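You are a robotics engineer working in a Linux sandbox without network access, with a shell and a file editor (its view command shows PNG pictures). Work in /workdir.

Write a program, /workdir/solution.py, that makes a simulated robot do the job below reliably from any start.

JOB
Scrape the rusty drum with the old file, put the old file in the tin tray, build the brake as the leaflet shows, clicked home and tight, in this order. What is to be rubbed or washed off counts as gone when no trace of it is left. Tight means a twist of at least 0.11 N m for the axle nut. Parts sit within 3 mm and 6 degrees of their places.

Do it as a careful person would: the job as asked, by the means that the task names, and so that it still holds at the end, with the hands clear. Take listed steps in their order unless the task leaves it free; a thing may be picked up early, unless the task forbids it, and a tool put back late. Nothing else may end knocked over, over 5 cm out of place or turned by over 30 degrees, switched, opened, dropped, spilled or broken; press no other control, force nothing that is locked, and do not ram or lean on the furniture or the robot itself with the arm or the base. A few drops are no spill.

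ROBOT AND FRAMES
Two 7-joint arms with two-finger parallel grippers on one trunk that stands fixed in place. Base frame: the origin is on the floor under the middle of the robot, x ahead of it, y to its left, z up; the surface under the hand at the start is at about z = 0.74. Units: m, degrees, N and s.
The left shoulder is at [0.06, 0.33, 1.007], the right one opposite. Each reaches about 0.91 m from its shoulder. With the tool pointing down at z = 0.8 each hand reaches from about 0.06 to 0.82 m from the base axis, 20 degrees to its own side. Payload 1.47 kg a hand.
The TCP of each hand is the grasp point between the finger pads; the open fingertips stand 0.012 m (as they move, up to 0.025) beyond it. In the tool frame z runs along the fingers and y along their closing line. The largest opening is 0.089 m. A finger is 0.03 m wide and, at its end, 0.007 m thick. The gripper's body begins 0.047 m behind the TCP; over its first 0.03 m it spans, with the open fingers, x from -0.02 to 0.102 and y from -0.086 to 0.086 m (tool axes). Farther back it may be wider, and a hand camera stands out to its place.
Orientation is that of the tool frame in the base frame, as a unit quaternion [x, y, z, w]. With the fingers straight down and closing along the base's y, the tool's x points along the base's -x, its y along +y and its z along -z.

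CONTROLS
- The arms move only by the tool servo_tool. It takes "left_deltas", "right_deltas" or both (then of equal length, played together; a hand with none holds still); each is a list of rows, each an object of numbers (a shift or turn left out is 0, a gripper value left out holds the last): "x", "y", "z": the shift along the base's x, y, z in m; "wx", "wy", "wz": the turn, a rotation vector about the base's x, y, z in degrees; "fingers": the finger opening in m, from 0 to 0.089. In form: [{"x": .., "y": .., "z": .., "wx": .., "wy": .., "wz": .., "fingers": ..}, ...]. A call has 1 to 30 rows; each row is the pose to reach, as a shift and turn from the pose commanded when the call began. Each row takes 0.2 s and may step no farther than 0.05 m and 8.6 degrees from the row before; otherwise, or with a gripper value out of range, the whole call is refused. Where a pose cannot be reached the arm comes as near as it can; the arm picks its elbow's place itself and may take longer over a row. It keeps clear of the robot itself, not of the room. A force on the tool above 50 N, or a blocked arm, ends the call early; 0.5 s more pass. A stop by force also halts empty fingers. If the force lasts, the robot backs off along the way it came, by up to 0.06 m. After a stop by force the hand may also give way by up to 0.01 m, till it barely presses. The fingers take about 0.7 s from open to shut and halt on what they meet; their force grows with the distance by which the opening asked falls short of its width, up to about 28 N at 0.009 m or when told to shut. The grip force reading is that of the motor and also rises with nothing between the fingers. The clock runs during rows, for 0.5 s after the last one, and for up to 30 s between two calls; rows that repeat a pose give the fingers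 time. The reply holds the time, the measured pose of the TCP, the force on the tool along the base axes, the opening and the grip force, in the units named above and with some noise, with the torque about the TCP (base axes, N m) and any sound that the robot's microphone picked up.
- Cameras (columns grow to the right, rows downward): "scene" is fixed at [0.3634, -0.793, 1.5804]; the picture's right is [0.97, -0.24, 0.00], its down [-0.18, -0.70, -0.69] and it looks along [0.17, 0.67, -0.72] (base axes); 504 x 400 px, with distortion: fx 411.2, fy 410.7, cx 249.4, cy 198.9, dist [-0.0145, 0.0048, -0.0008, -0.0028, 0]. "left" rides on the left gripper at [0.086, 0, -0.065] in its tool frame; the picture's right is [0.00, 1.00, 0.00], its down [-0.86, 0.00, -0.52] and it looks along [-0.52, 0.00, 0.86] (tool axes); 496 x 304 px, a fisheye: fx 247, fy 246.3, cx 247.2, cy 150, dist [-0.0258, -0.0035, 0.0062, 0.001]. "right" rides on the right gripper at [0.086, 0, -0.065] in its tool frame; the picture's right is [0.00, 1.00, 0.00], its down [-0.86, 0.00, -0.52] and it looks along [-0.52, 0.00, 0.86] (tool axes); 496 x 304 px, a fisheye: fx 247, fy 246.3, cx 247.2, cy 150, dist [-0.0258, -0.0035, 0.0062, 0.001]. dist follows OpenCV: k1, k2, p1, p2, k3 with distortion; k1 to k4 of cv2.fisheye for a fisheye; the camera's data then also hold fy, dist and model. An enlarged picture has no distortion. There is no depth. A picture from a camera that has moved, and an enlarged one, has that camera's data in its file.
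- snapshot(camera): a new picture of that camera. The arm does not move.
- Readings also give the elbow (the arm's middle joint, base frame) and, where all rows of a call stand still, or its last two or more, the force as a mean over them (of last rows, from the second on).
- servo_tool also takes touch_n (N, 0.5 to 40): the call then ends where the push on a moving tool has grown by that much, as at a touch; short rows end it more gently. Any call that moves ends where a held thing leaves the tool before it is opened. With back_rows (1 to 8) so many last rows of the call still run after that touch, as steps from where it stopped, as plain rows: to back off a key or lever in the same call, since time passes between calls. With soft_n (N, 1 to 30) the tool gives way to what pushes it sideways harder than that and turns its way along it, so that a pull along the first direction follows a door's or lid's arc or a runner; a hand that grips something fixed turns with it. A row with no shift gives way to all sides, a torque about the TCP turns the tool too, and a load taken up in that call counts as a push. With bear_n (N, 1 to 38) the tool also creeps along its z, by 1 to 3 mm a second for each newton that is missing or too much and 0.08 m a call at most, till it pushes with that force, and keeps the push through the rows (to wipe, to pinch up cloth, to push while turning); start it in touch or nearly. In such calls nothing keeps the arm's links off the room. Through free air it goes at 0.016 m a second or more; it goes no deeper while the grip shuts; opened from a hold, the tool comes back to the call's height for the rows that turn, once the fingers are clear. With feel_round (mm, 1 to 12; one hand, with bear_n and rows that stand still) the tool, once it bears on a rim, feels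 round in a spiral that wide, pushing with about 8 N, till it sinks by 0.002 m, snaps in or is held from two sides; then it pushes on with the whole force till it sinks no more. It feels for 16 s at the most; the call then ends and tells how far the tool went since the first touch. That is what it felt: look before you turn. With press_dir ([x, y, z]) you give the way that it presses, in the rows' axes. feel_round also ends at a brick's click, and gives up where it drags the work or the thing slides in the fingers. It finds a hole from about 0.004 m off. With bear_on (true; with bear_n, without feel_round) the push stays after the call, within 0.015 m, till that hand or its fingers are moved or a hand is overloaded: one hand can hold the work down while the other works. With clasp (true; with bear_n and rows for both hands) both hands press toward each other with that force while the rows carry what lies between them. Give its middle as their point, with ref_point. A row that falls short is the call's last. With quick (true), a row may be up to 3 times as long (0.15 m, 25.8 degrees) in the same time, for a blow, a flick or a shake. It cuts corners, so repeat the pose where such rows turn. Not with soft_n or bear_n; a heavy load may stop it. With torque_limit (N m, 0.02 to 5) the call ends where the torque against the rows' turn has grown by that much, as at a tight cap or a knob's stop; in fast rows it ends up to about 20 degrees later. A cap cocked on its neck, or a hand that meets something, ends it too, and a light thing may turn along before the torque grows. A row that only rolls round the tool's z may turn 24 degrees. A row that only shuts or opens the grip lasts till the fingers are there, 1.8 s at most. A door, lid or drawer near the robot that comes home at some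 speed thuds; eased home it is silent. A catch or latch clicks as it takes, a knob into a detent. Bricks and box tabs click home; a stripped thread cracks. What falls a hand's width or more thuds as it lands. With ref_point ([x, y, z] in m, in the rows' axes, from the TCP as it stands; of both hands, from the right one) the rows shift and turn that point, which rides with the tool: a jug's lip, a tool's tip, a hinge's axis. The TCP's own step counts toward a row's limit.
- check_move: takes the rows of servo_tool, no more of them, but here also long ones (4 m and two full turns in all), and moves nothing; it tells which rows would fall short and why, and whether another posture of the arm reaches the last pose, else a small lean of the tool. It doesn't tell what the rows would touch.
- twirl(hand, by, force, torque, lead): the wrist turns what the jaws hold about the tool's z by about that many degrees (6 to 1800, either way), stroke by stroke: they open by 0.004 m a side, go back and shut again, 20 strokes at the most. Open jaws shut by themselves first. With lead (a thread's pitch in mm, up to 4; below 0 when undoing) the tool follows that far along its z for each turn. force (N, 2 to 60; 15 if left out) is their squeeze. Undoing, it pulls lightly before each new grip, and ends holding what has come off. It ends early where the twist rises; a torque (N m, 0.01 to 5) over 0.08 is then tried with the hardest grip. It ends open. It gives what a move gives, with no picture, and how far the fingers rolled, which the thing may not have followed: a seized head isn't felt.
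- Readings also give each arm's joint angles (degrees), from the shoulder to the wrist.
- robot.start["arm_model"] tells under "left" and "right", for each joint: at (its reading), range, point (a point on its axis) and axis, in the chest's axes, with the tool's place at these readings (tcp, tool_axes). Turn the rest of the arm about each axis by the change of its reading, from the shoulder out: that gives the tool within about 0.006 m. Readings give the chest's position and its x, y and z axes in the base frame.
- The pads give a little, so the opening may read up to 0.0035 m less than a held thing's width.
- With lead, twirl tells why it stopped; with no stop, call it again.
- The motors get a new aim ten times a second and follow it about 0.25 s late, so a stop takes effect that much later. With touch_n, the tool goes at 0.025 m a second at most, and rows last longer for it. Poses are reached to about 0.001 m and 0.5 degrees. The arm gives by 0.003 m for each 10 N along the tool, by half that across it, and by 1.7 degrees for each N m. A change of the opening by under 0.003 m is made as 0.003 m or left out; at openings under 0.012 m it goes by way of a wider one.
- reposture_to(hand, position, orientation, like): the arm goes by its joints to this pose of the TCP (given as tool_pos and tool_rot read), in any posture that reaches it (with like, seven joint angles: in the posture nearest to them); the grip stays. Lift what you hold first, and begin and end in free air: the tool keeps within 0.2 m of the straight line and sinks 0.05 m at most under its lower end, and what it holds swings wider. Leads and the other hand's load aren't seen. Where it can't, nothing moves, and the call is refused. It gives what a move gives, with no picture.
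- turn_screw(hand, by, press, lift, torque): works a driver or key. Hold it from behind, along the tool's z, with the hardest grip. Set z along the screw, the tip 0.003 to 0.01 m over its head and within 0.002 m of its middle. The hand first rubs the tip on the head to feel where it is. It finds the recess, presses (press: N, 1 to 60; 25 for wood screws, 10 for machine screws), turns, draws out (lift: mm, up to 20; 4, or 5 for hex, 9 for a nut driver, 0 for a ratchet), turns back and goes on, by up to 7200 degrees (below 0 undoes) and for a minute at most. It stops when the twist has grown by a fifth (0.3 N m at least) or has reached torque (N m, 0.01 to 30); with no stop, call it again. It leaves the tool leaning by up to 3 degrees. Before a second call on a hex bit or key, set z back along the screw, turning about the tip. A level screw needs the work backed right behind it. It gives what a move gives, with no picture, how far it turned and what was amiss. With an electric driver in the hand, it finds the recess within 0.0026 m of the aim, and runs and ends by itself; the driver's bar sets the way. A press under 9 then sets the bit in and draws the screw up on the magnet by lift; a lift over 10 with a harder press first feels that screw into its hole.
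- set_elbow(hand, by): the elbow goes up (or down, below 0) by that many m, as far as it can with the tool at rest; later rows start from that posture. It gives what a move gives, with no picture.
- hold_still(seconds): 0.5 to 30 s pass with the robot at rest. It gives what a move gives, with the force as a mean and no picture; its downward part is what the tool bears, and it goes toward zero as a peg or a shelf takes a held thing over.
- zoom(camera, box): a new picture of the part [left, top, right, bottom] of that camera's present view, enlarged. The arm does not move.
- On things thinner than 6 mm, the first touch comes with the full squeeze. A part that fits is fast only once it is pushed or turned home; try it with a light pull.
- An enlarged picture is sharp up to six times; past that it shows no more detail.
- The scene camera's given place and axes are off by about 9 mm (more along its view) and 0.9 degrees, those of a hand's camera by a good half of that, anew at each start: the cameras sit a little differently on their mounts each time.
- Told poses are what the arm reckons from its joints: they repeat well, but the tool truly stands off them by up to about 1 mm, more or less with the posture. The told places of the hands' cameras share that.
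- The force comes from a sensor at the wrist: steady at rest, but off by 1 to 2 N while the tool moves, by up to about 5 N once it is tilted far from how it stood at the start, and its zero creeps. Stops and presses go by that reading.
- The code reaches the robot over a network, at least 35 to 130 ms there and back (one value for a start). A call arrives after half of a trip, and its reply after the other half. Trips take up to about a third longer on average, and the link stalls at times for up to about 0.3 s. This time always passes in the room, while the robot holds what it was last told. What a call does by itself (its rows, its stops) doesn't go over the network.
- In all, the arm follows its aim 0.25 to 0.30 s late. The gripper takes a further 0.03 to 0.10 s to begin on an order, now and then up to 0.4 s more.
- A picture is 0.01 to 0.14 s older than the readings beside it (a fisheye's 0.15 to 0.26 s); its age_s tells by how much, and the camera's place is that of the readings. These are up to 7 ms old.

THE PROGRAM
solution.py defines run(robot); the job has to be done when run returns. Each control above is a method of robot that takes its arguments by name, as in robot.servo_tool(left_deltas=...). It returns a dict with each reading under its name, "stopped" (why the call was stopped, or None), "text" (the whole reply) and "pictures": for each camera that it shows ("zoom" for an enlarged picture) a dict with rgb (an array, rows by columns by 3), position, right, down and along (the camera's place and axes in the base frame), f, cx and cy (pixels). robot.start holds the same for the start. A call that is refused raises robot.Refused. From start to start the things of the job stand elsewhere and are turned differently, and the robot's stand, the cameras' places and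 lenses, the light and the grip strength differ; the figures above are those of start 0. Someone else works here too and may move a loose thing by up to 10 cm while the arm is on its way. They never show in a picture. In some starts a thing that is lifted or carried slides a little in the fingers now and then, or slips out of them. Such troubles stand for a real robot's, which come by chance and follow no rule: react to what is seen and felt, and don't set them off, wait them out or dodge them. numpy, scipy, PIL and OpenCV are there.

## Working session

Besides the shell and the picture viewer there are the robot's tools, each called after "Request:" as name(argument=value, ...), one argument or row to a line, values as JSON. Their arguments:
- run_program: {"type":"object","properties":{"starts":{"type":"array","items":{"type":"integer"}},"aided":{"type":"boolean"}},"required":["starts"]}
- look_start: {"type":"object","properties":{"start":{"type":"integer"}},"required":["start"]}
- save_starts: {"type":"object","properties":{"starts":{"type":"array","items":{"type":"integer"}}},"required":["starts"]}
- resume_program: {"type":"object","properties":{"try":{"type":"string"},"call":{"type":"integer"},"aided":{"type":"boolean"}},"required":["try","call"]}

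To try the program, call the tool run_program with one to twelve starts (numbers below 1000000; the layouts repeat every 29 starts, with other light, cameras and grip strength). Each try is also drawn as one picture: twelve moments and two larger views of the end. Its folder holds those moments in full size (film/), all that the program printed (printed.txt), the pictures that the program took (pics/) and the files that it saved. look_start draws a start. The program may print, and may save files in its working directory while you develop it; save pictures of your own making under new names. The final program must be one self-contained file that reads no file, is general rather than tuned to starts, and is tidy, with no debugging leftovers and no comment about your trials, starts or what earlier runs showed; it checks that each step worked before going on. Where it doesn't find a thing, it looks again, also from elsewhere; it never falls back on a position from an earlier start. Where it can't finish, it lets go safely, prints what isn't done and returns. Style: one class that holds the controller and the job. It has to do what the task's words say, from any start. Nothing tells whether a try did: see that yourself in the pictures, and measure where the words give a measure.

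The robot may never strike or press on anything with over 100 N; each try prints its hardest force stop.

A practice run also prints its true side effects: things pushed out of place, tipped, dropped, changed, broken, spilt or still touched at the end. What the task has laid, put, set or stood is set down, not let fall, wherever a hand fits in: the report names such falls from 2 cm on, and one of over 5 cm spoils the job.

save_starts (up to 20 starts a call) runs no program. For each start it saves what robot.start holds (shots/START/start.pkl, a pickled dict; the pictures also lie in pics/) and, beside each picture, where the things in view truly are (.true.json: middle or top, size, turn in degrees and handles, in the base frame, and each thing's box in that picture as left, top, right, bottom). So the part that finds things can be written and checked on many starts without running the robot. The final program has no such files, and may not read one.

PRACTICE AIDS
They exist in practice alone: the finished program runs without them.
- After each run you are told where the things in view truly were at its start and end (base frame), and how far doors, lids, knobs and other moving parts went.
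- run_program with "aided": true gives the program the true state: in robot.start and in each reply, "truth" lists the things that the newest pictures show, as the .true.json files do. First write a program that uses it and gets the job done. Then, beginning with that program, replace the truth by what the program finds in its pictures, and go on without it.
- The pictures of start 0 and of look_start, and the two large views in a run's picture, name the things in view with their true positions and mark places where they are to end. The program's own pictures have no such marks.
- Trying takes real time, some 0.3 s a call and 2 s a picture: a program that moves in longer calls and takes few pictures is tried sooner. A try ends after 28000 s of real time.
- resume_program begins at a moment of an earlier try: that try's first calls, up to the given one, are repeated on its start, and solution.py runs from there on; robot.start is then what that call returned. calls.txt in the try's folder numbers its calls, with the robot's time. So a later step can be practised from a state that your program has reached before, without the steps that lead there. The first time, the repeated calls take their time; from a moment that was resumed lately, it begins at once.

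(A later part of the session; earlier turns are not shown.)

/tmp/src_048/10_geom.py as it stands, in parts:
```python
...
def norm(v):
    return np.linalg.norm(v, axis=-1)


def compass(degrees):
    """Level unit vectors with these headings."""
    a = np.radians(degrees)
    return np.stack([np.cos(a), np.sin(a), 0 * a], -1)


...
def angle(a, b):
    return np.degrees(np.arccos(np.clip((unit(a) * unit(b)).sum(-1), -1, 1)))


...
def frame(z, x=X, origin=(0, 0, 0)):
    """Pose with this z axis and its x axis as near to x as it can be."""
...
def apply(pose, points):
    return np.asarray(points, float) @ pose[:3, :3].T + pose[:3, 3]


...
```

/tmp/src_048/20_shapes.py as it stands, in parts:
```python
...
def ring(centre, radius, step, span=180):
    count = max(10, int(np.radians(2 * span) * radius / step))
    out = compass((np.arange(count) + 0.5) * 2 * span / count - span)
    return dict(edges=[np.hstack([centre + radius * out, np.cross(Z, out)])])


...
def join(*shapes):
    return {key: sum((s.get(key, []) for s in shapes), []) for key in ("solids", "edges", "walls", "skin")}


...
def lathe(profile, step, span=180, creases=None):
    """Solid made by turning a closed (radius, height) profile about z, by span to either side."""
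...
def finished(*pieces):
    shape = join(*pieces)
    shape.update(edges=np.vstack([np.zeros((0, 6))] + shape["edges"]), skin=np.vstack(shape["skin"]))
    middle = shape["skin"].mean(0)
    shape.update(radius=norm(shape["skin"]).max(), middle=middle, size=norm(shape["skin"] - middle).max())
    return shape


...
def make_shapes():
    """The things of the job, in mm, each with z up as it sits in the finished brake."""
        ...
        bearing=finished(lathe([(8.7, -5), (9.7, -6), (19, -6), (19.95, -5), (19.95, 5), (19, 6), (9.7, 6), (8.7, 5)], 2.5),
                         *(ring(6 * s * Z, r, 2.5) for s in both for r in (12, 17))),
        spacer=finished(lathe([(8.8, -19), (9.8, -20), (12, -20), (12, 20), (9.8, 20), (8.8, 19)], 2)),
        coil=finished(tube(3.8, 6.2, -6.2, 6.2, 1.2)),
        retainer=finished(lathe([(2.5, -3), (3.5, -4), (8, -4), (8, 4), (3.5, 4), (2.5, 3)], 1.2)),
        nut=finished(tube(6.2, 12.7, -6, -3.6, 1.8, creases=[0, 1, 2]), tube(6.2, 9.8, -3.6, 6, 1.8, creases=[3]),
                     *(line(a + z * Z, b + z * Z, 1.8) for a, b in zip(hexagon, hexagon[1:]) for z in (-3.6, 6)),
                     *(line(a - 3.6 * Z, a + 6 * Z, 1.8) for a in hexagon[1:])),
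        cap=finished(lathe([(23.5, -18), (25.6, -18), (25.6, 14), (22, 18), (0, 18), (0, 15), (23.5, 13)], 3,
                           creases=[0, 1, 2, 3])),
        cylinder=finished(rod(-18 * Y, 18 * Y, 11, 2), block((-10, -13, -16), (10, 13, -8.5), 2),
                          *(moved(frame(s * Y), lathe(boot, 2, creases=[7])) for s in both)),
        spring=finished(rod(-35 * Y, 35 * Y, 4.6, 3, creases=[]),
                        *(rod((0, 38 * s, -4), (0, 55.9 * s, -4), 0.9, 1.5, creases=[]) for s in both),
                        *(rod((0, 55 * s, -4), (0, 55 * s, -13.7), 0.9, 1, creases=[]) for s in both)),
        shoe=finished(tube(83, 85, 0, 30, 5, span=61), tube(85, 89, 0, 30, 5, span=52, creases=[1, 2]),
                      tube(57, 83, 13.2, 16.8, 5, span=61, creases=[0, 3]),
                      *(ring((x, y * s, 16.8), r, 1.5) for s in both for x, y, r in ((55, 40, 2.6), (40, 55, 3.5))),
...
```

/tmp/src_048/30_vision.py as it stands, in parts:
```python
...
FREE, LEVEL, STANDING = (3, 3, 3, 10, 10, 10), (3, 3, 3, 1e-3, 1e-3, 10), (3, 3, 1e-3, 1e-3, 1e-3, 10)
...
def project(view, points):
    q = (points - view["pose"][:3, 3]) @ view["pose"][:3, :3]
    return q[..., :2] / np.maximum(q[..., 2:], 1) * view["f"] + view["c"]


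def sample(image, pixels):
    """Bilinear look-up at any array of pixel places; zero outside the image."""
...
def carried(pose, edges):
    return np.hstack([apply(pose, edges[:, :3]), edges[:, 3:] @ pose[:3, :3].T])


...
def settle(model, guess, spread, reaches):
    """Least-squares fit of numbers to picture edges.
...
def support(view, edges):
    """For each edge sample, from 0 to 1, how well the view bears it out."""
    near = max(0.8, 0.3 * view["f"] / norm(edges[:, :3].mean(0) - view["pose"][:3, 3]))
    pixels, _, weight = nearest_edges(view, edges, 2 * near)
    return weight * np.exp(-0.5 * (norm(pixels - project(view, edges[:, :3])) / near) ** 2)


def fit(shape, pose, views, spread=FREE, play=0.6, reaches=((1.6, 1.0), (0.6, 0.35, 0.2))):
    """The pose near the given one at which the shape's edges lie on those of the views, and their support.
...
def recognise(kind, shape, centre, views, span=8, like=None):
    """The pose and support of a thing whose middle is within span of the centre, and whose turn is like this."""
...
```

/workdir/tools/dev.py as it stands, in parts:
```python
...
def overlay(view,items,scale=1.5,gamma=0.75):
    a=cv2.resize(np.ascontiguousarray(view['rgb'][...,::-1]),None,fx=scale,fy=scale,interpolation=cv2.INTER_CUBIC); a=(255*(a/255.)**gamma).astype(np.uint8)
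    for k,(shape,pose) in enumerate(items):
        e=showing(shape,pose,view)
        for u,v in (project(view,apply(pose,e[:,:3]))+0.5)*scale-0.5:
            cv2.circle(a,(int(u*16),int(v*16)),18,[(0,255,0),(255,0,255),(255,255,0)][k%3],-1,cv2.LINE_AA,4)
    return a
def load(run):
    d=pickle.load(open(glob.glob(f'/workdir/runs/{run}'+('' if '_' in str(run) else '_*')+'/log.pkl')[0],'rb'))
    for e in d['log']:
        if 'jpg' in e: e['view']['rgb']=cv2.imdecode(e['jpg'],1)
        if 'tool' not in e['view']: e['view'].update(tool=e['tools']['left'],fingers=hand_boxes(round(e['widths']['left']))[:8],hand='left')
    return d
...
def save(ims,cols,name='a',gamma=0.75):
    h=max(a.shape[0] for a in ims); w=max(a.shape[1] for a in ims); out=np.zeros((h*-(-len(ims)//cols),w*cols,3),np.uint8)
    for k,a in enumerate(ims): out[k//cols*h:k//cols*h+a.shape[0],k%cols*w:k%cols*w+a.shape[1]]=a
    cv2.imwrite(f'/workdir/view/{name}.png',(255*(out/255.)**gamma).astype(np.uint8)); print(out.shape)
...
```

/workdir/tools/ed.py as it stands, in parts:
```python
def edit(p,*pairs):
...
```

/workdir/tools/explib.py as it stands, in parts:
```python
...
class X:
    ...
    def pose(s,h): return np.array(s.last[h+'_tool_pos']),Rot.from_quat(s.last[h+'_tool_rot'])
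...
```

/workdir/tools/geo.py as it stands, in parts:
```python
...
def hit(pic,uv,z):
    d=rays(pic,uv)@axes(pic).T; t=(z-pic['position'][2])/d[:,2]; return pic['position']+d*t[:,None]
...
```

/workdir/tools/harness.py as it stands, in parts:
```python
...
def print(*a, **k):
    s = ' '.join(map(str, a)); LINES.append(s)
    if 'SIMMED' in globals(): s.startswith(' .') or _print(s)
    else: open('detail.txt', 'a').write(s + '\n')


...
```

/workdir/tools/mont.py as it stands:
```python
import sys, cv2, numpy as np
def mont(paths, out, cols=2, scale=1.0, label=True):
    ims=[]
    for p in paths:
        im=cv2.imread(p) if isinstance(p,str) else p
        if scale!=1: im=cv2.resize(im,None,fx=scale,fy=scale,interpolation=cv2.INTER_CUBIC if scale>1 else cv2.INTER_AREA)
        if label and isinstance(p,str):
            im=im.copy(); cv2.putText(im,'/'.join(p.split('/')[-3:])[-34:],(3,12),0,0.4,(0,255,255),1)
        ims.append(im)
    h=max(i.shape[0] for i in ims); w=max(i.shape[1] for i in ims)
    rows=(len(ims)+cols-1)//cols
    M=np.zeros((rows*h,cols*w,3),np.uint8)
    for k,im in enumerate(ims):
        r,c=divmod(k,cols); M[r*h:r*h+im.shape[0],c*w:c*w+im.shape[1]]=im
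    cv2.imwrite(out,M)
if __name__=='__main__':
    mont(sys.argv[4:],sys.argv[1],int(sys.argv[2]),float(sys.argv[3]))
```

```bash
cd /workdir && sed -n 1,245p src/30_vision.py; cat tools/dev.py | head -40; cat tools/state.py
```

```text
# ---------------------------------------------------------------- pictures
# A view is a dict: "rgb", "pose" (of the camera: x right, y down, z along), "f" and "c" (pixels).

FREE, LEVEL, STANDING = (3, 3, 3, 10, 10, 10), (3, 3, 3, 1e-3, 1e-3, 10), (3, 3, 1e-3, 1e-3, 1e-3, 10)
CELL = 2
MOUNT_SPREAD = np.array([4, 4, 6, 0.6, 0.6, 0.6, 20, 20, 10, 0.2, 0.2, 10])


def project(view, points):
    q = (points - view["pose"][:3, 3]) @ view["pose"][:3, :3]
    return q[..., :2] / np.maximum(q[..., 2:], 1) * view["f"] + view["c"]


def sample(image, pixels):
    """Bilinear look-up at any array of pixel places; zero outside the image."""
    flat = np.asarray(pixels, np.float32).reshape(-1, 2)
    padded = np.zeros((-(-len(flat) // 2048) * 2048, 2), np.float32)
    padded[:len(flat)] = flat
    values = cv2.remap(image, padded.reshape(-1, 2048, 2), None, cv2.INTER_LINEAR)
    return values.reshape(len(padded), -1)[:len(flat)].reshape(*np.shape(pixels)[:-1], -1)


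def traced(view, edges):
    """Pixel places and pixel normals of edge samples."""
    pixels = project(view, edges[..., :3])
    tangent = unit(project(view, edges[..., :3] + 0.1 * edges[..., 3:]) - pixels)
    return pixels, tangent[..., ::-1] * [1, -1]


def carried(pose, edges):
    return np.hstack([apply(pose, edges[:, :3]), edges[:, 3:] @ pose[:3, :3].T])


def nearest_edges(view, edges, reach):
    """For each edge sample the best picture edge within reach pixels: place, normal, weight."""
    if "root" not in view:
        view["root"] = np.sqrt(view["rgb"].astype(np.float32) + 4)
    pixels, normal = traced(view, edges)
    across = np.arange(-np.ceil(reach) - 1.5, np.ceil(reach) + 1.6, 0.5)
    spots = pixels[:, None] + normal[:, None] * across[:, None]
    aside = normal[:, None, ::-1] * [1.5, -1.5]
    profile = sum(sample(view["root"], spots + k * aside) for k in (-1, 0, 1)) / 3
    slope, across = norm(profile[:, 4:] - profile[:, :-4]), across[3:-3]
    before, here, after = slope[:, :-2], slope[:, 1:-1], slope[:, 2:]
    peaks = (here >= before) * (here >= after) * here
    best = np.arange(len(edges)), np.argmax(np.sqrt(peaks) * np.exp(-0.6 * (across / reach) ** 2), 1)
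    bend = np.minimum(before[best] - 2 * here[best] + after[best], -1e-6)
    offset = across[best[1]] + 0.25 * np.clip((before[best] - after[best]) / bend, -1, 1)
    within = ((pixels > reach + 4) & (pixels < np.array(view["rgb"].shape[1::-1]) - reach - 4)).all(1)
    return pixels + normal * offset[:, None], normal, within * np.clip(peaks[best] / 0.8, 0, 1)


def settle(model, guess, spread, reaches):
    """Least-squares fit of numbers to picture edges.

    model(numbers) gives (view, edges) pairs; spread tells how far from zero each number may be.
    """
    numbers, spread = np.array(guess, float), np.array(spread, float)
    for reach in reaches:
        pairs = model(numbers)
        scale = [view["f"] / norm(edges[:, :3].mean(0) - view["pose"][:3, 3]) for view, edges in pairs]
        spans = [max(1.5, reach * s) for s in scale]
        found = [nearest_edges(view, edges, span) for (view, edges), span in zip(pairs, spans)]

        def misses(pairs):
            return np.concatenate([((project(view, edges[:, :3]) - pixels) * normal).sum(1)
                                   for (view, edges), (pixels, normal, _) in zip(pairs, found)])

        miss = misses(pairs)
        slopes = np.stack([(misses(model(numbers + 1e-3 * e)) - miss) / 1e-3 for e in np.eye(len(numbers))], 1)
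        trust = np.concatenate([weight for _, _, weight in found])
        width = 0.35 * np.repeat(spans, [len(edges) for _, edges in pairs])
        step = np.zeros(len(numbers))
        for _ in range(5):
            weighted = slopes.T * (trust / (1 + ((miss + slopes @ step) / width) ** 2) ** 2 / width ** 2 / 8)
            step = -np.linalg.solve(weighted @ slopes + np.diag(spread ** -2),
                                    weighted @ miss + numbers / spread ** 2)
        numbers += step
    return numbers


def in_sight(view, points):
    """Which points lie in the picture, clear of the fingers and of what screens them."""
    eye, pixels = view["pose"][:3, 3], project(view, points)
    seen = ((pixels > 3) & (pixels < np.array(view["rgb"].shape[1::-1]) - 4)).all(1)
    own = apply(inv(view["tool"]), eye)
    along = (view["fingers"] - own) / (apply(inv(view["tool"]), points[seen]) - own + 1e-9)[:, None, None]
    seen[seen] = ~(along.min(2).max(-1) < np.minimum(along.max(2).min(-1), 1)).any(1)
    for shape, pose in view.get("screens", []):
        if seen.any():
            seen[seen] = ~hidden(shape, apply(inv(pose), points[seen]), apply(inv(pose), eye))
    return seen


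def showing(shape, pose, view):
    """The shape's edge samples (in its own axes) that the view can show."""
    edges = outline(shape, apply(inv(pose), view["pose"][:3, 3]))
    return edges[in_sight(view, apply(pose, edges[:, :3]))]


def support(view, edges):
    """For each edge sample, from 0 to 1, how well the view bears it out."""
    near = max(0.8, 0.3 * view["f"] / norm(edges[:, :3].mean(0) - view["pose"][:3, 3]))
    pixels, _, weight = nearest_edges(view, edges, 2 * near)
    return weight * np.exp(-0.5 * (norm(pixels - project(view, edges[:, :3])) / near) ** 2)


def fit(shape, pose, views, spread=FREE, play=0.6, reaches=((1.6, 1.0), (0.6, 0.35, 0.2))):
    """The pose near the given one at which the shape's edges lie on those of the views, and their support.

    Each view may be off sideways by about play.
    """
    def model(numbers):
        own = nudged(pose, numbers)
        return [(view, carried(shift(view["pose"][:3, :2] @ off) @ own, edges))
                for view, off, edges in zip(views, numbers[6:].reshape(-1, 2), shown) if len(edges) > 5]

    numbers, aside = np.zeros(6), grid(*[np.linspace(-4, 4, 13) * play] * 2)
    for view in views:
        axes = view["pose"][:3, :2]
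        numbers = np.r_[numbers, (search(shape, [pose], aside @ axes.T, [view], 0.8, 1)[0] - pose)[:3, 3] @ axes]
    for group in reaches:
        shown = [showing(shape, nudged(pose, numbers), view) for view in views]
        if not model(numbers):
            return pose, np.zeros(1)
        numbers = settle(model, numbers, np.r_[spread, [play] * 2 * len(views)], group)
    return nudged(pose, numbers), np.concatenate([support(*pair) for pair in model(numbers)])


def edge_field(view, depth, slack):
    """How well an edge of each of eight directions is borne out within slack mm: a small view with that as picture."""
    scale = min(1, 2.2 * depth / (slack * view["f"]))
    key = "field", round(np.log(scale) * 4)
    if key not in view:
        root = cv2.resize(np.sqrt(view["rgb"].astype(np.float32) + 4), None, None, scale, scale, cv2.INTER_AREA)
        root = cv2.GaussianBlur(root, (0, 0), 0.7)
        dx, dy = cv2.Sobel(root, -1, 1, 0) / 8, cv2.Sobel(root, -1, 0, 1) / 8
        slopes = np.stack([norm(dx * c + dy * s) for c, s, _ in compass(np.arange(8) * 22.5)], -1)
        clear = np.maximum(slopes - np.roll(slopes, 4, -1), 0).astype(np.float32)
        clear = cv2.dilate(clear / (clear + 0.22), np.ones((3, 3)))
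        field = cv2.GaussianBlur(clear, (0, 0), 0.8) - 0.5 * cv2.GaussianBlur(clear, (0, 0), 7) - 0.22
        view[key] = dict(view, rgb=np.pad(field, ((1, 1), (1, 1), (0, 0)), constant_values=-0.1),
                         f=view["f"] * scale, c=(view["c"] + 0.5) * scale + 0.5)
    return view[key]


def search(shape, poses, shifts, views, slack, count, shown=None):
    """The poses, each with its best shift, whose edges agree best with the views."""
    found = []
    for pose in poses:
        total = np.zeros(len(shifts))
        for view in views:
            edges = carried(pose, outline(shape, apply(inv(pose), view["pose"][:3, 3])) if shown is None else shown)
            small = edge_field(view, norm((pose - view["pose"])[:3, 3]), slack)
            way = np.round(heading(traced(small, edges)[1]) / 22.5).astype(int) % 8
            rows, cols, _ = small["rgb"].shape
            for first in range(0, len(shifts), 128):
                some = slice(first, first + 128)
                col, row = np.moveaxis(project(small, edges[:, :3] + shifts[some, None]) + 0.5, -1, 0).astype(int)
                total[some] += small["rgb"][np.clip(row, 0, rows - 1), np.clip(col, 0, cols - 1), way].sum(1)
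        found.append((total.max(), shift(shifts[total.argmax()]) @ pose))
    return [pose for _, pose in sorted(found, key=lambda option: -option[0])[:count]]


def pinhole(lens, tool):
    """A hand's fisheye picture as a view."""
    inner = np.array([[lens["f"], 0, lens["cx"]], [0, lens["fy"], lens["cy"]], [0, 0, 1]])
    outer = np.array([[260.0, 0, 400], [0, 260, 220], [0, 0, 1]])
    maps = cv2.fisheye.initUndistortRectifyMap(inner, np.array(lens["dist"], float), np.eye(3), outer, (800, 440), cv2.CV_32FC1)
    return dict(rgb=cv2.remap(lens["rgb"], *maps, cv2.INTER_LINEAR), pose=tool @ MOUNT, f=outer[0, 0], c=outer[:2, 2],
                tool=tool, fingers=hand_boxes(WIDE)[:8])


def hand_eye(shape, pose, views, mount):
    """The camera's true mount, the shape's pose and its support, from one hand's views of it from several sides."""
    marks = shape["edges"][::4, :3]

    def posed(numbers):
        return [dict(view, pose=view["tool"] @ nudged(mount, numbers)) for view in views], nudged(pose, numbers[6:])

    def misses(numbers):
        looks, own = posed(numbers)
        off = [apply(inv(view["pose"]) @ own, marks) - points for view, points in zip(looks, seen)]
        return np.r_[np.ravel(off), numbers / MOUNT_SPREAD]

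    def model(numbers):
        looks, own = posed(numbers)
        return [(view, carried(own, edges)) for view, edges in zip(looks, shown)]

    numbers = np.zeros(12)
    for span in (30, 12, 6):
        (looks, own), seen = posed(numbers), []
        for view in looks:
            steps = np.linspace(-span, span, 25)
            near = search(shape, [own], grid(steps, steps, 0.6 * steps[::4]), [view], 1 + span / 8, 1)[0]
            near = search(shape, [near @ turn(a * Z) for a in steps], grid(*[(-1, 0, 1)] * 3), [view], 1.5, 1)[0]
            seen.append(apply(inv(view["pose"]) @ fit(shape, near, [view], (5, 5, 5, 1, 1, 2), 0.01)[0], marks))
        numbers = least_squares(misses, numbers, loss="soft_l1", f_scale=0.3).x
    looks, own = posed(numbers)
    shown = [showing(shape, own, view) for view in looks]
    numbers = settle(model, numbers, MOUNT_SPREAD, (1.0, 0.7, 0.5, 0.35))
    return nudged(mount, numbers), nudged(pose, numbers[6:]), np.mean([support(*pair).mean() for pair in model(numbers)])


def attitudes(kind):
    """A coarse set of the ways in which a thing can lie, and how far apart they are in slope, roll and yaw."""
    if kind in ("cylinder", "spring", "shoe", "file"):
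        yaws, steps, slopes, rolls = dict(
            cylinder=(180, (25, 36, 18), (0, 25, -25), range(0, 360, 36)),
            spring=(180, (8, 60, 6), (0, 8, -8), (0, 90, 180, 270)),
            shoe=(360, (8, 14, 8), (0, 8, -8), (0, 14, -14, 90, -90)),
            file=(360, (45, 4, 4), (0, 45, 90, 135), (0, 4, -4)))[kind]
        angles = grid(np.arange(0, yaws, steps[2]), slopes, rolls)
    else:
        steps, tilts = (20, 20, 50), range(0, 181 if kind in ("cap", "nut") else 91, 18)
        angles = [(yaw, 0, tilt) for tilt in tilts
                  for yaw in np.linspace(0, 360, 1 + int(19 * np.sin(np.radians(tilt))), endpoint=False)]
    return [turn(yaw * Z) @ turn(slope * X) @ turn(roll * Y) @ turn(spin * Z) for yaw, slope, roll in angles
            for spin in ((0, 30) if kind == "nut" else (0,))], np.array(steps)


def sharpen(shape, poses, steps, views, slack):
    """The best of some coarse poses, made exact, and its support; steps tells how far off their turn may be."""
    middle, free = shape["middle"], np.any(steps[:2])
    for share in (0.4, 0.15):
        slack = max(0.8, 0.6 * slack)
        spins, near = np.unique(grid(*[(-share, 0, share)] * 3) * steps, axis=0), np.arange(-2, 3) * slack
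        poses = [search(shape, [pose @ turn(spin, middle) for spin in spins], grid(near, near, near if free else [0]),
                        views, slack, 1)[0] for pose in poses]
    pose, shares = max((fit(shape, pose, views, FREE if free else STANDING) for pose in poses),
                       key=lambda found: (found[1] - 0.4).sum())
    if free and abs(pose[2, 2]) > 0.8:
        level = frame(pose[2, 2] * Z, pose[:3, 0], apply(pose, middle)) @ shift(-middle)
        level, borne = fit(shape, level, views, LEVEL)
        if borne.mean() > shares.mean() - 0.07:
            return level, borne.mean()
    return pose, shares.mean()


def recognise(kind, shape, centre, views, span=8, like=None):
    """The pose and support of a thing whose middle is within span of the centre, and whose turn is like this."""
    poses, steps = attitudes(kind)
    if like is not None and kind in ("shoe", "file"):
import sys, glob, pickle, time, json
import numpy as np, cv2
from scipy.spatial.transform import Rotation
np.set_printoptions(precision=2,suppress=True,linewidth=170)
exec(compile(''.join(open(f).read() for f in sorted(glob.glob('/workdir/src/[0-8]*.py'))),'SRC','exec'))
sys.path.insert(0,'/workdir/tools')
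from mont import mont
import geo
def asview(p):
    T=np.eye(4); T[:3,:3]=geo.axes(p); T[:3,3]=np.array(p['position'])*1e3
    return dict(rgb=p['rgb'],pose=T,f=p['f'],c=np.array([p['cx'],p['cy']]),tool=shift(0,0,9000),fingers=hand_boxes(89)[:8])
def overlay(view,items,scale=1.5,gamma=0.75):
    a=cv2.resize(np.ascontiguousarray(view['rgb'][...,::-1]),None,fx=scale,fy=scale,interpolation=cv2.INTER_CUBIC); a=(255*(a/255.)**gamma).astype(np.uint8)
    for k,(shape,pose) in enumerate(items):
        e=showing(shape,pose,view)
        for u,v in (project(view,apply(pose,e[:,:3]))+0.5)*scale-0.5:
            cv2.circle(a,(int(u*16),int(v*16)),18,[(0,255,0),(255,0,255),(255,255,0)][k%3],-1,cv2.LINE_AA,4)
    return a
def load(run):
    d=pickle.load(open(glob.glob(f'/workdir/runs/{run}'+('' if '_' in str(run) else '_*')+'/log.pkl')[0],'rb'))
    for e in d['log']:
        if 'jpg' in e: e['view']['rgb']=cv2.imdecode(e['jpg'],1)
        if 'tool' not in e['view']: e['view'].update(tool=e['tools']['left'],fingers=hand_boxes(round(e['widths']['left']))[:8],hand='left')
    return d
def ray(v,px): return v['pose'][:3,3], unit(v['pose'][:3,:3]@np.r_[(np.array(px,float)-v['c'])/v['f'],1])
def tri(*obs):
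    A=np.zeros((3,3)); b=np.zeros(3); rs=[ray(v,p) for v,p in obs]
    for o,d in rs: M=np.eye(3)-np.outer(d,d); A+=M; b+=M@o
    p=np.linalg.solve(A,b); return p,[round(float(norm(np.cross(p-o,d))),2) for o,d in rs]
def onz(v,px,z):
    o,d=ray(v,px); return o+d*(z-o[2])/d[2]
def ortho(v,pose,half,res=0.1,z=0):
    "view resampled on the pose's z plane; picture right = pose y reversed, up = pose x"
    a=np.arange(-half,half,res); g=grid(-a,-a,[z]).reshape(len(a),len(a),3)
    return sample(v['rgb'],project(v,apply(pose,g))).astype(np.uint8)
def save(ims,cols,name='a',gamma=0.75):
    h=max(a.shape[0] for a in ims); w=max(a.shape[1] for a in ims); out=np.zeros((h*-(-len(ims)//cols),w*cols,3),np.uint8)
    for k,a in enumerate(ims): out[k//cols*h:k//cols*h+a.shape[0],k%cols*w:k%cols*w+a.shape[1]]=a
    cv2.imwrite(f'/workdir/view/{name}.png',(255*(out/255.)**gamma).astype(np.uint8)); print(out.shape)
DATA={6:'027_start6',9:'027_start9',**{s:'028_start%d'%s for s in (0,1,2,3,4,5,7,8,10)}}
"exec: job(run_start, checkpoint) gives a BrakeJob in the kinematic stand-in, in the state of that checkpoint"
import sys,re
src=open('/workdir/tools/sim.py').read()
exec(src[:src.index('import os; os.chdir')].replace('N=int(sys.argv[1]) if len(sys.argv)>1 else 0','N=0'))
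def job(run,cp=None):
    d=pickle.load(open(f'/workdir/runs/{run}/log.pkl','rb')); n=int(run.split('start')[1])
    j=BrakeJob(Proxy(Sim(n%29 if n%29<20 else 0)))
    vars(j).update(pickle.loads(d['check'][cp or list(d['check'])[-1]][1]))
    if cp is None: j.things=d['things']
    return j
```

```bash
cd /workdir && sed -n 243,262p src/30_vision.py; cat > m53.py <<'E'
exec(open('/workdir/tools/dev.py').read())
d=load('049_start88'); L=d['log']; S=make_shapes(); sh=S['cap']
ims=[]
for i,c in ((201,(838,307,758)),(378,(563,230,758))):
    vs=[L[i]['view'],L[i+1]['view']]
    t=time.time(); pose,b=recognise('cap',sh,np.array(c,float),vs,8); print(i,'recognised',pose[:3,3],pose[:3,2],b,time.time()-t)
    up=frame(-Z,X,np.r_[pose[:2,3],758]); p2,s2=fit(sh,up,vs,LEVEL); print('  flipped',p2[:3,3],s2.mean(),len(s2),(s2-0.4).sum())
    p1,s1=fit(sh,frame(Z,X,np.r_[pose[:2,3],758]),vs,LEVEL); print('  upright',p1[:3,3],s1.mean(),len(s1),(s1-0.4).sum())
    for v in vs: ims+= [overlay(v,[(sh,p2)],1.0)]
    # profile of rings
    for v in vs:
        for r in (18,19,20,21,22,23,23.5,24):
            best=max((support(v,e).mean(),z) for z in np.arange(10,18.1,0.5) for e in [carried(p2,ring(z*Z,r,2)['edges'][0])])
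            print(r,'%.2f@%.1f'%best,end='; ')
        print()
save(ims,2)
E
python3 m53.py
```

```text
    """The pose and support of a thing whose middle is within span of the centre, and whose turn is like this."""
    poses, steps = attitudes(kind)
    if like is not None and kind in ("shoe", "file"):
        along = int(kind == "shoe")
        poses = [pose for pose in poses if angle(pose[:3, along], like[:3, along]) < (17 if along else 9)]
    slack = np.clip(shape["radius"] / 11, 1.3, 4)
    reach = spaced(-span, span, 1.3 * slack)
    poses = [found for side in (-1, 0, 1) for found in search(
        shape, [placed(pose, centre) @ shift(-shape["middle"]) for pose in poses if round(0.7 * pose[2, 2]) == side],
        grid(reach, reach, reach[1:-1]), views, slack, 3 - abs(side))]
    return sharpen(shape, poses, steps, views, slack)


def locate(shape, pose, views, spans, swing):
    """The pose and support of a big thing that stands level, within these spans (x, y) and swing of this pose."""
    slack = np.clip(max(spans) / 15, 2, 6)
    yaws, places = np.unique(spaced(-swing, swing, 0.6 * slack)), grid(*(spaced(-s, s, slack) for s in spans), [0])
    return sharpen(shape, search(shape, [pose @ turn(yaw * Z) for yaw in yaws], places, views, slack, 3),
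                   np.array([0, 0, 0.7 * slack * bool(swing)]), views, slack)

201 recognised [840.207  298.9473 766.7676] [-0.5135  0.4534  0.7285] 0.5892959721430355 1.210437536239624
  flipped [838.8448 301.0357 759.3176] 0.4427258928291179 245 10.467843743133876
  upright [837.9858 301.6633 757.9012] 0.43251819921315204 227 7.381631221385506
18 0.34@17.5; 19 0.33@12.5; 20 0.31@10.0; 21 0.36@14.5; 22 0.33@18.0; 23 0.32@13.0; 23.5 0.33@18.0; 24 0.33@13.5; 
18 0.35@11.5; 19 0.38@10.0; 20 0.30@11.5; 21 0.31@10.0; 22 0.28@10.0; 23 0.30@11.5; 23.5 0.28@10.5; 24 0.29@11.5; 
378 recognised [563.0678 229.9966 759.5599] [ 0.  0. -1.] 0.529879172861749 1.2357594966888428
  flipped [562.0783 229.9882 756.5775] 0.5316512514501535 246 32.38620785673775
  upright [561.5642 229.5874 759.1567] 0.5315498577362266 227 29.861817706123453
18 0.30@18.0; 19 0.31@16.0; 20 0.50@12.5; 21 0.51@18.0; 22 0.35@18.0; 23 0.43@10.0; 23.5 0.53@12.0; 24 0.56@10.0; 
18 0.42@12.5; 19 0.45@13.5; 20 0.47@15.0; 21 0.52@16.5; 22 0.47@18.0; 23 0.50@11.5; 23.5 0.49@12.0; 24 0.53@13.0; 
(992, 992, 3)
```

View /workdir/view/a.png

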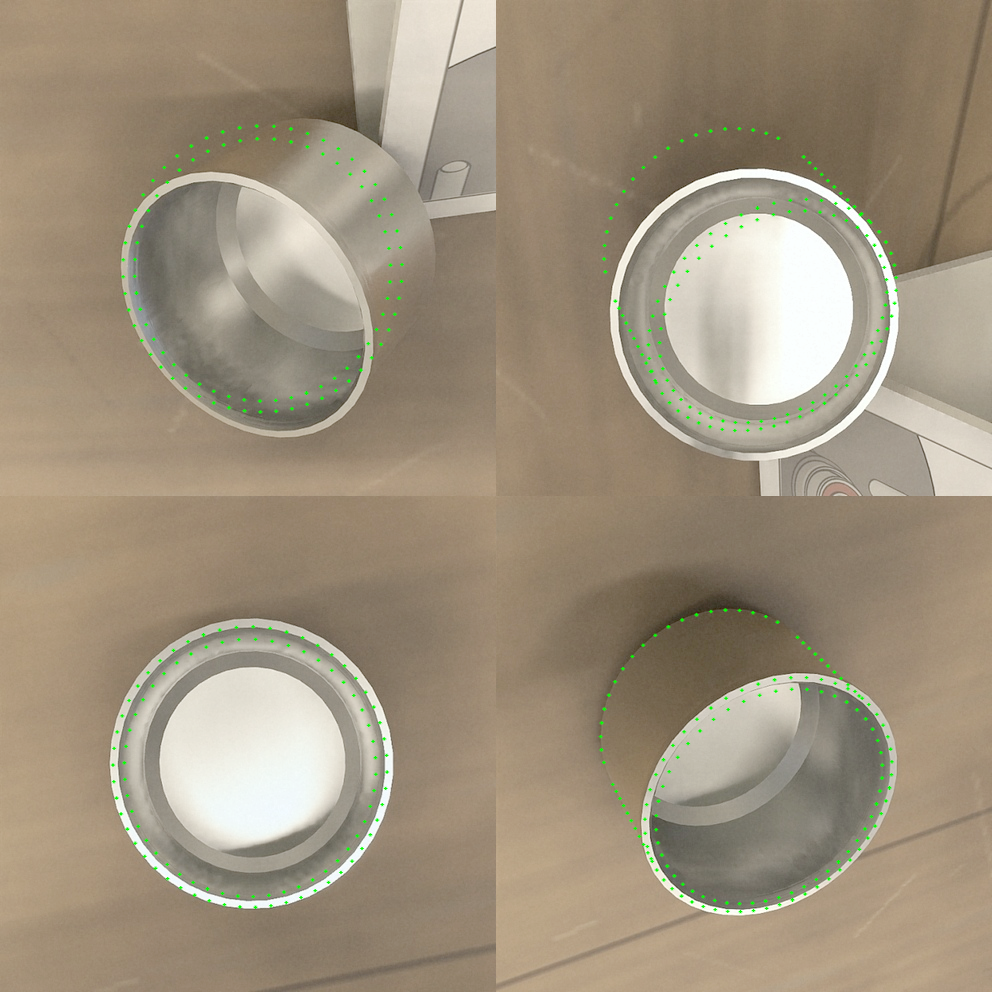

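```bash
cd /workdir && cat > m54.py <<'E'
exec(open('/workdir/tools/dev.py').read())
d=load('049_start88'); L=d['log']; S=make_shapes(); sh=S['cap']
print(d['plate'][:3,3])
vs=[L[378]['view'],L[379]['view']]
def prof(v,pose,z):
    rs=np.arange(14,28,0.1); a=np.arange(0,360,4.)
    P=apply(pose,rs[:,None,None]*compass(a)[None]+z*Z)
    im=np.sqrt(sample(v['rgb'].astype(np.float32),project(v,P))+4)
    g=norm(im[2:]-im[:-2]); g=np.median(g,1); rs=rs[1:-1]
    pk=[(round(float(rs[i]),1),round(float(g[i]),2)) for i in range(1,len(g)-1) if g[i]>g[i-1] and g[i]>=g[i+1] and g[i]>0.12]
    return pk
# rim: outer + inner ring with free radii, per-view offset
def rings(nums,items):
    c=np.array([562.5,230,776.])+nums[:3]
    out=[]
    for k,v in enumerate(vs):
        off=v['pose'][:3,:2]@nums[3+2*k:5+2*k]
        es=[]
        for m,(r,z,vis) in enumerate(items):
            e=ring(c+off+(z+nums[7+2*m+1])*Z,r+nums[7+2*m],0.0+1.0*(r+nums[7+2*m])/r)['edges'][0]
            es.append(e[vis[k][:len(e)]] if vis else e)
        out.append((v,np.vstack(es)))
    return out
def circle(c,r,n=120):
    o=compass(np.arange(n)*360/n); return np.hstack([c+r*o,np.cross(Z,o)])
def model(nums):
    out=[]
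    for k,v in enumerate(vs):
        c=np.array([562.5,230,776.])+nums[:3]+v['pose'][:3,:2]@nums[3+2*k:5+2*k]
        es=[circle(c,25.7+nums[7]),circle(c,24.2+nums[8])]
        for r,z,i in ((20.3,-34.5,9),(23.5,-31,11)):
            e=circle(c+(z+nums[i+1])*Z,r+nums[i]); e0=circle(np.array([562.5,230,776.])+z*Z,r)
            eye=v['pose'][:3,3]; t=(776-e0[:,2])/(eye[2]-e0[:,2]); hit=e0[:,:3]+(eye-e0[:,:3])*t[:,None]
            es.append(e[norm(hit[:,:2]-[562.5,230])<23])
        out.append((v,np.vstack(es)))
    return out
n=settle(model,np.zeros(13),[3,3,2]+[0.4]*4+[1,1,2,3,2,3],(1.5,1.2,1,0.8,0.6,0.5,0.35,0.35,0.2))
print(n, 'outer',25.7+n[7],'inner',24.2+n[8],'floor',20.3+n[9],-34.5+n[10],'upper',23.5+n[11],-31+n[12])
ims=[]
for v,e in model(n):
    a=cv2.resize(np.ascontiguousarray(v['rgb'][...,::-1]),None,fx=1.3,fy=1.3,interpolation=cv2.INTER_CUBIC)
    for u,w in (project(v,e[::2,:3])+0.5)*1.3-0.5: cv2.circle(a,(int(u*16),int(w*16)),14,(0,255,0),-1,cv2.LINE_AA,4)
    ims.append(a); print(support(v,e).mean())
save(ims,2)
E
python3 m54.py
```

```text
[612.5072  39.8365 799.7487]
[ 0.1417 -0.1387 -0.7617  0.2718 -0.0131 -0.1093  0.2172  0.598   0.6187  0.7498 -0.2194  0.4926 -0.0973] outer 26.298006792939873 inner 24.81874004240836 floor 21.04979937567364 -34.71938794813385 upper 23.992575371790323 -31.09726614938919
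0.985902698249977
0.9801665770779245
(645, 1290, 3)
```

View /workdir/view/a.png

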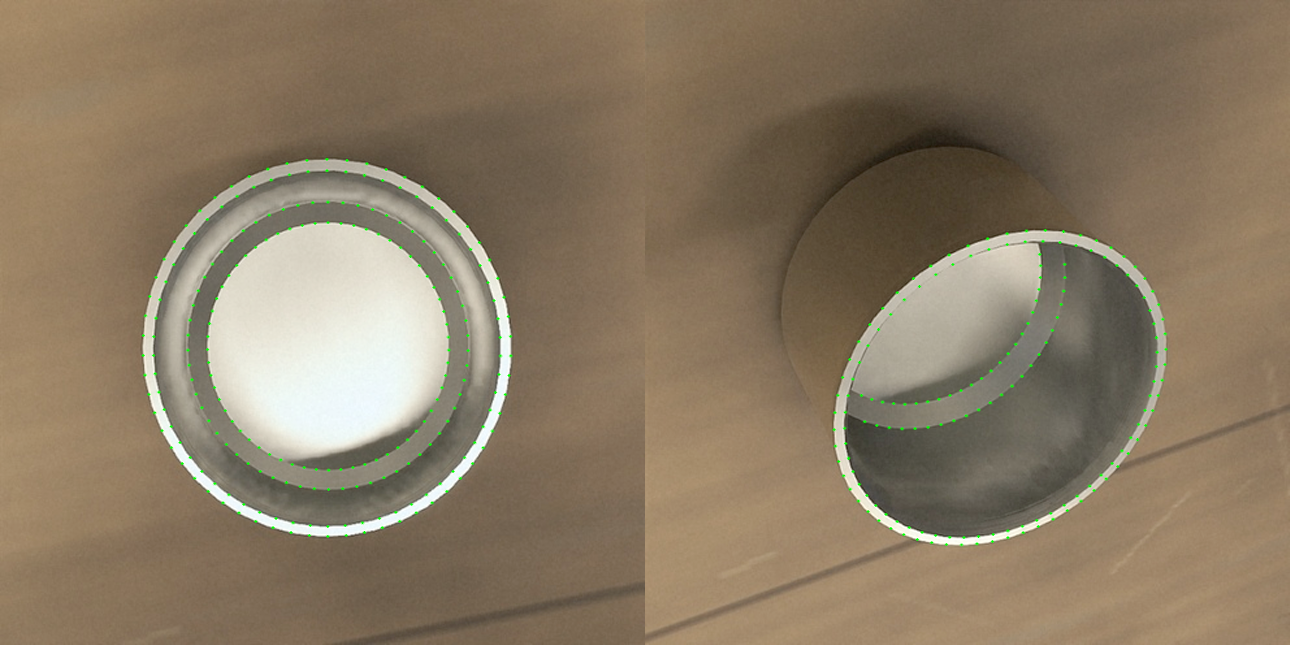

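```bash
cd /workdir && cat > m55.py <<'E'
exec(open('/workdir/tools/dev.py').read())
S=make_shapes()
def cap(rr,rs,zs,rt): return finished(lathe([(24.8,-18),(rr,-18),(rs,zs),(rt,18),(0,18),(0,16.6),(21,16.6),(24,13.1)],3))
models=dict(old=S['cap'],a=cap(26.2,25.6,14,22),b=cap(26.2,25.4,13.8,21.8),c=cap(26.2,25.2,13.6,21.6),d=cap(26.2,25.6,13.4,21.8))
res={k:[] for k in models}
for f in sorted(glob.glob('runs/04[4-9]_start*/log.pkl')):
    d=pickle.load(open(f,'rb')); L=d['log']
    for i in range(len(L)-1):
        if L[i]['tag']=='exam cap' and L[i+1]['tag']=='exam cap' and np.allclose(L[i]['over'][0][1],L[i+1]['over'][0][1]):
            vs=[dict(e['view'],rgb=cv2.imdecode(e['jpg'],1)) for e in L[i:i+2]]; pose=L[i]['over'][0][1]
            row={}
            for k,sh in models.items():
                p,s=fit(sh,pose,vs); row[k]=s.mean()
            if max(row.values())>0.6:
                print(f[5:17],i,'tilt %.0f'%angle(pose[:3,2],Z),' '.join('%s %.2f'%kv for kv in row.items()))
                for k in row: res[k].append(row[k])
            break
print({k:round(float(np.mean(v)),3) for k,v in res.items()})
E
timeout 550 python3 m55.py
```

```text
044_start0/l 34 tilt 15 old 0.83 a 0.78 b 0.78 c 0.72 d 0.70
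044_start1/l 38 tilt 0 old 0.81 a 0.78 b 0.77 c 0.74 d 0.67
044_start12/ 34 tilt 0 old 0.86 a 0.84 b 0.82 c 0.77 d 0.74
044_start2/l 34 tilt 0 old 0.79 a 0.78 b 0.78 c 0.71 d 0.72
044_start3/l 42 tilt 0 old 0.87 a 0.89 b 0.87 c 0.82 d 0.80
044_start5/l 38 tilt 0 old 0.84 a 0.83 b 0.83 c 0.81 d 0.74
044_start6/l 34 tilt 0 old 0.85 a 0.80 b 0.79 c 0.74 d 0.70
045_start0/l 34 tilt 15 old 0.81 a 0.77 b 0.76 c 0.72 d 0.69
045_start1/l 38 tilt 0 old 0.83 a 0.78 b 0.77 c 0.74 d 0.70
045_start12/ 34 tilt 0 old 0.85 a 0.88 b 0.88 c 0.83 d 0.78
045_start17/ 34 tilt 0 old 0.82 a 0.79 b 0.78 c 0.72 d 0.71
045_start19/ 34 tilt 0 old 0.82 a 0.80 b 0.81 c 0.75 d 0.73
045_start2/l 34 tilt 0 old 0.81 a 0.80 b 0.80 c 0.74 d 0.70
045_start7/l 42 tilt 0 old 0.85 a 0.88 b 0.88 c 0.83 d 0.77
046_start32/ 34 tilt 0 old 0.85 a 0.84 b 0.84 c 0.80 d 0.75
046_start34/ 38 tilt 0 old 0.87 a 0.82 b 0.80 c 0.78 d 0.73
046_start35/ 34 tilt 0 old 0.82 a 0.77 b 0.76 c 0.73 d 0.67
046_start38/ 36 tilt 15 old 0.80 a 0.76 b 0.76 c 0.71 d 0.67
046_start40/ 34 tilt 0 old 0.86 a 0.82 b 0.80 c 0.73 d 0.73
046_start43/ 44 tilt 0 old 0.79 a 0.77 b 0.77 c 0.72 d 0.66
046_start45/ 38 tilt 0 old 0.84 a 0.79 b 0.78 c 0.74 d 0.69
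047_start62/ 38 tilt 0 old 0.86 a 0.85 b 0.84 c 0.80 d 0.74
047_start64/ 34 tilt 0 old 0.84 a 0.85 b 0.83 c 0.78 d 0.76
047_start66/ 38 tilt 0 old 0.80 a 0.82 b 0.83 c 0.77 d 0.72
047_start68/ 34 tilt 0 old 0.79 a 0.80 b 0.80 c 0.77 d 0.72
047_start69/ 34 tilt 0 old 0.89 a 0.84 b 0.83 c 0.79 d 0.73
047_start73/ 36 tilt 0 old 0.81 a 0.82 b 0.79 c 0.74 d 0.73
047_start76/ 36 tilt 21 old 0.81 a 0.82 b 0.81 c 0.70 d 0.72
049_start88/ 38 tilt 0 old 0.84 a 0.85 b 0.84 c 0.79 d 0.74
049_start99/ 44 tilt 0 old 0.82 a 0.89 b 0.89 c 0.84 d 0.78
{'old': 0.83, 'a': 0.816, 'b': 0.81, 'c': 0.761, 'd': 0.723}
```

```bash
cd /workdir && cat > m56.py <<'E'
exec(open('/workdir/tools/dev.py').read())
S=make_shapes()
def cap(rr,rs,zs,rt,rm,zm): return finished(lathe([(24.8,-18),(rr,-18),(rm,zm),(rs,zs),(rt,18),(0,18),(0,16.6),(21,16.6),(24,13.1)],3,creases=[0,1,3,4,7,8]))
data=[]
for f in sorted(glob.glob('runs/04[5-9]_start*/log.pkl'))[::2]:
    d=pickle.load(open(f,'rb')); L=d['log']
    for i in range(len(L)-1):
        if L[i]['tag']=='exam cap' and L[i+1]['tag']=='exam cap' and np.allclose(L[i]['over'][0][1],L[i+1]['over'][0][1]):
            vs=[dict(e['view'],rgb=cv2.imdecode(e['jpg'],1)) for e in L[i:i+2]]; pose=L[i]['over'][0][1]
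            if fit(S['cap'],pose,vs)[1].mean()>0.6: data.append((vs,pose))
            break
def score(p):
    sh=cap(*p); return np.mean([fit(sh,pose,vs,reaches=((1.0,0.6,0.35,0.2),))[1].mean() for vs,pose in data])
p=np.array([26.0,25.6,14.2,22,25.7,-14]); best=score(p); print(len(data),p,best,flush=True)
t=time.time()
for st in (0.3,0.15):
    for k in range(5):
        for sg in (1,-1):
            while time.time()-t<480:
                q=p.copy(); q[k]+=sg*st; s=score(q)
                if s>best+1e-3: p,best=q,s; print(p,round(best,3),flush=True)
                else: break
E
timeout 570 python3 m56.py
```

```text
13 [ 26.   25.6  14.2  22.   25.7 -14. ] 0.7832085268424491
[ 26.3  25.6  14.2  22.   25.7 -14. ] 0.802
[ 26.3  25.6  13.9  22.   25.7 -14. ] 0.824
[ 26.3   25.45  13.9   22.    25.7  -14.  ] 0.832
```

```bash
cd /workdir && python3 - <<'E'
exec(open('/workdir/tools/ed.py').read())
edit('src/20_shapes.py',
('''[(23.5, -18), (25.6, -18), (25.6, 14), (22, 18), (0, 18), (0, 15), (23.5, 13)], 3,
                           creases=[0, 1, 2, 3])),''','''[(24.8, -18), (26.3, -18), (25.7, -14), (25.5, 13.9), (22, 18), (0, 18), (0, 16.6), (21, 16.6),
                            (24, 13.1)], 3, creases=[0, 1, 3, 4, 7, 8])),'''))
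E
cat > m57.py <<'E'
exec(open('/workdir/tools/dev.py').read())
S=make_shapes(); sh=S['cap']
for f in sorted(glob.glob('runs/04[5-9]_start*/log.pkl')):
    d=pickle.load(open(f,'rb')); L=d['log']; i=0; n=0
    while i<len(L)-1:
        if L[i]['tag']=='exam cap' and L[i+1]['tag']=='exam cap' and np.allclose(L[i]['over'][0][1],L[i+1]['over'][0][1]):
            vs=[dict(e['view'],rgb=cv2.imdecode(e['jpg'],1)) for e in L[i:i+2]]; pose=L[i]['over'][0][1]; c=apply(pose,sh['middle'])
            if n==0 or '049_start88' in f and (norm(c[:2]-(845,305))<30 or norm(c[:2]-(563,230))<25):
                p,b=recognise('cap',sh,c,vs,8)
                print(f[5:17],i,'was tilt %.0f'%angle(pose[:3,2],Z),'now tilt %.0f q %.2f'%(angle(p[:3,2],Z),b),p[:3,3].round(1),'moved %.1f'%norm((p-pose)[:3,3]),'low %.1f'%apply(p,sh['skin'])[:,2].min(),flush=True)
            n+=1; i+=1
        i+=1
E
timeout 570 python3 m57.py
```

```text
045_start0/l 34 was tilt 15 now tilt 16 q 0.81 [542.  197.1 764.1] moved 0.2 low 739.7
045_start1/l 38 was tilt 0 now tilt 0 q 0.80 [642.8 587.  756.8] moved 0.3 low 738.8
045_start12/ 34 was tilt 0 now tilt 0 q 0.91 [650.2 375.2 770.4] moved 0.2 low 752.4
045_start13/ 38 was tilt 0 now tilt 0 q 0.84 [789.9 202.  758.1] moved 6.0 low 740.1
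045_start17/ 34 was tilt 0 now tilt 0 q 0.80 [702.3 471.1 758. ] moved 0.2 low 740.0
045_start19/ 34 was tilt 0 now tilt 0 q 0.83 [669.  412.4 757.6] moved 0.2 low 739.6
045_start2/l 34 was tilt 0 now tilt 0 q 0.81 [502.1 461.1 758.9] moved 0.2 low 740.9
045_start7/l 42 was tilt 0 now tilt 0 q 0.91 [569.3 333.4 770.4] moved 0.3 low 752.4
046_start32/ 34 was tilt 0 now tilt 0 q 0.87 [684.4 243.3 769.9] moved 0.3 low 751.9
046_start34/ 38 was tilt 0 now tilt 0 q 0.86 [610.7  48.1 758. ] moved 0.4 low 740.0
046_start35/ 34 was tilt 0 now tilt 0 q 0.78 [560.8 571.7 757.8] moved 0.2 low 739.8
046_start37/ 38 was tilt 0 now tilt 88 q 0.39 [647.2 313.4 769.7] moved 7.2 low 742.7
046_start38/ 36 was tilt 15 now tilt 16 q 0.78 [836.  390.6 764. ] moved 0.4 low 739.7
046_start40/ 34 was tilt 0 now tilt 0 q 0.84 [791.2 319.9 758.5] moved 0.4 low 740.5
046_start43/ 44 was tilt 0 now tilt 0 q 0.78 [772.7 449.2 759. ] moved 0.2 low 741.0
046_start45/ 38 was tilt 0 now tilt 0 q 0.82 [651.8  90.2 758.1] moved 0.2 low 740.1
047_start62/ 38 was tilt 0 now tilt 0 q 0.88 [582.  244.8 769.1] moved 0.3 low 751.1
047_start64/ 34 was tilt 0 now tilt 0 q 0.84 [561.1 572.4 757.7] moved 0.3 low 739.7
047_start66/ 38 was tilt 0 now tilt 0 q 0.84 [650.2 413.5 769.6] moved 0.2 low 751.6
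047_start67/ 36 was tilt 0 now tilt 68 q 0.31 [642.8 553.8 763.3] moved 14.7 low 732.2
047_start68/ 34 was tilt 0 now tilt 0 q 0.82 [755.  391.6 758.1] moved 0.2 low 740.1
047_start69/ 34 was tilt 0 now tilt 0 q 0.87 [791.3 322.4 756.6] moved 0.3 low 738.6
047_start73/ 36 was tilt 0 now tilt 0 q 0.80 [436.1 400.6 769. ] moved 0.2 low 751.0
047_start76/ 36 was tilt 21 now tilt 21 q 0.84 [439.3 156.3 766.2] moved 0.3 low 739.9
049_start88/ 38 was tilt 0 now tilt 0 q 0.86 [642.2 587.1 757.2] moved 0.3 low 739.2
049_start88/ 201 was tilt 0 now tilt 141 q 0.93 [838.5 296.8 766.5] moved 11.0 low 738.7
049_start88/ 233 was tilt 0 now tilt 38 q 0.51 [835.8 297.9 767.1] moved 19.9 low 736.8
049_start88/ 255 was tilt 0 now tilt 0 q 0.36 [834.1 300.3 759.9] moved 22.8 low 741.9
049_start88/ 269 was tilt 142 now tilt 141 q 0.85 [838.  296.6 766.3] moved 1.9 low 738.5
049_start88/ 284 was tilt 138 now tilt 137 q 0.91 [833.5 284.2 767.1] moved 1.6 low 739.0
049_start88/ 299 was tilt 0 now tilt 180 q 0.94 [846.1 305.7 756.8] moved 7.0 low 738.8
049_start88/ 331 was tilt 0 now tilt 180 q 0.92 [845.9 306.  756.8] moved 12.4 low 738.8
049_start88/ 369 was tilt 0 now tilt 180 q 0.93 [846.  305.8 757. ] moved 3.3 low 739.0
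049_start88/ 378 was tilt 0 now tilt 180 q 0.96 [562.7 229.9 757.3] moved 0.5 low 739.3
049_start88/ 392 was tilt 0 now tilt 180 q 0.96 [562.5 229.9 757.2] moved 12.1 low 739.2
049_start88/ 404 was tilt 0 now tilt 180 q 0.96 [562.5 230.1 757.2] moved 12.5 low 739.2
049_start88/ 424 was tilt 0 now tilt 180 q 0.97 [562.4 229.9 757.3] moved 4.1 low 739.3
049_start88/ 442 was tilt 0 now tilt 180 q 0.96 [562.4 230.1 757.3] moved 20.8 low 739.3
049_start88/ 460 was tilt 0 now tilt 180 q 0.97 [562.4 230.  757.3] moved 9.8 low 739.3
049_start88/ 482 was tilt 0 now tilt 180 q 0.94 [562.6 230.  757.4] moved 4.0 low 739.4
049_start88/ 491 was tilt 0 now tilt 180 q 0.96 [563.3 229.3 757.4] moved 1.0 low 739.4
049_start88/ 505 was tilt 0 now tilt 180 q 0.95 [563.7 229.2 757.3] moved 4.2 low 739.3
049_start88/ 517 was tilt 0 now tilt 180 q 0.95 [563.5 229.2 757.4] moved 13.7 low 739.4
049_start88/ 537 was tilt 0 now tilt 180 q 0.96 [563.5 229.1 757.2] moved 4.7 low 739.2
049_start88/ 553 was tilt 0 now tilt 180 q 0.55 [565.  229.5 759.4] moved 18.3 low 741.4
049_start88/ 573 was tilt 0 now tilt 180 q 0.97 [563.6 229.3 757.2] moved 3.6 low 739.2
049_start88/ 582 was tilt 0 now tilt 180 q 0.96 [563.4 229.  757.3] moved 1.4 low 739.3
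049_start99/ 44 was tilt 0 now tilt 0 q 0.93 [650.2 375.9 769.7] moved 0.2 low 751.7
```

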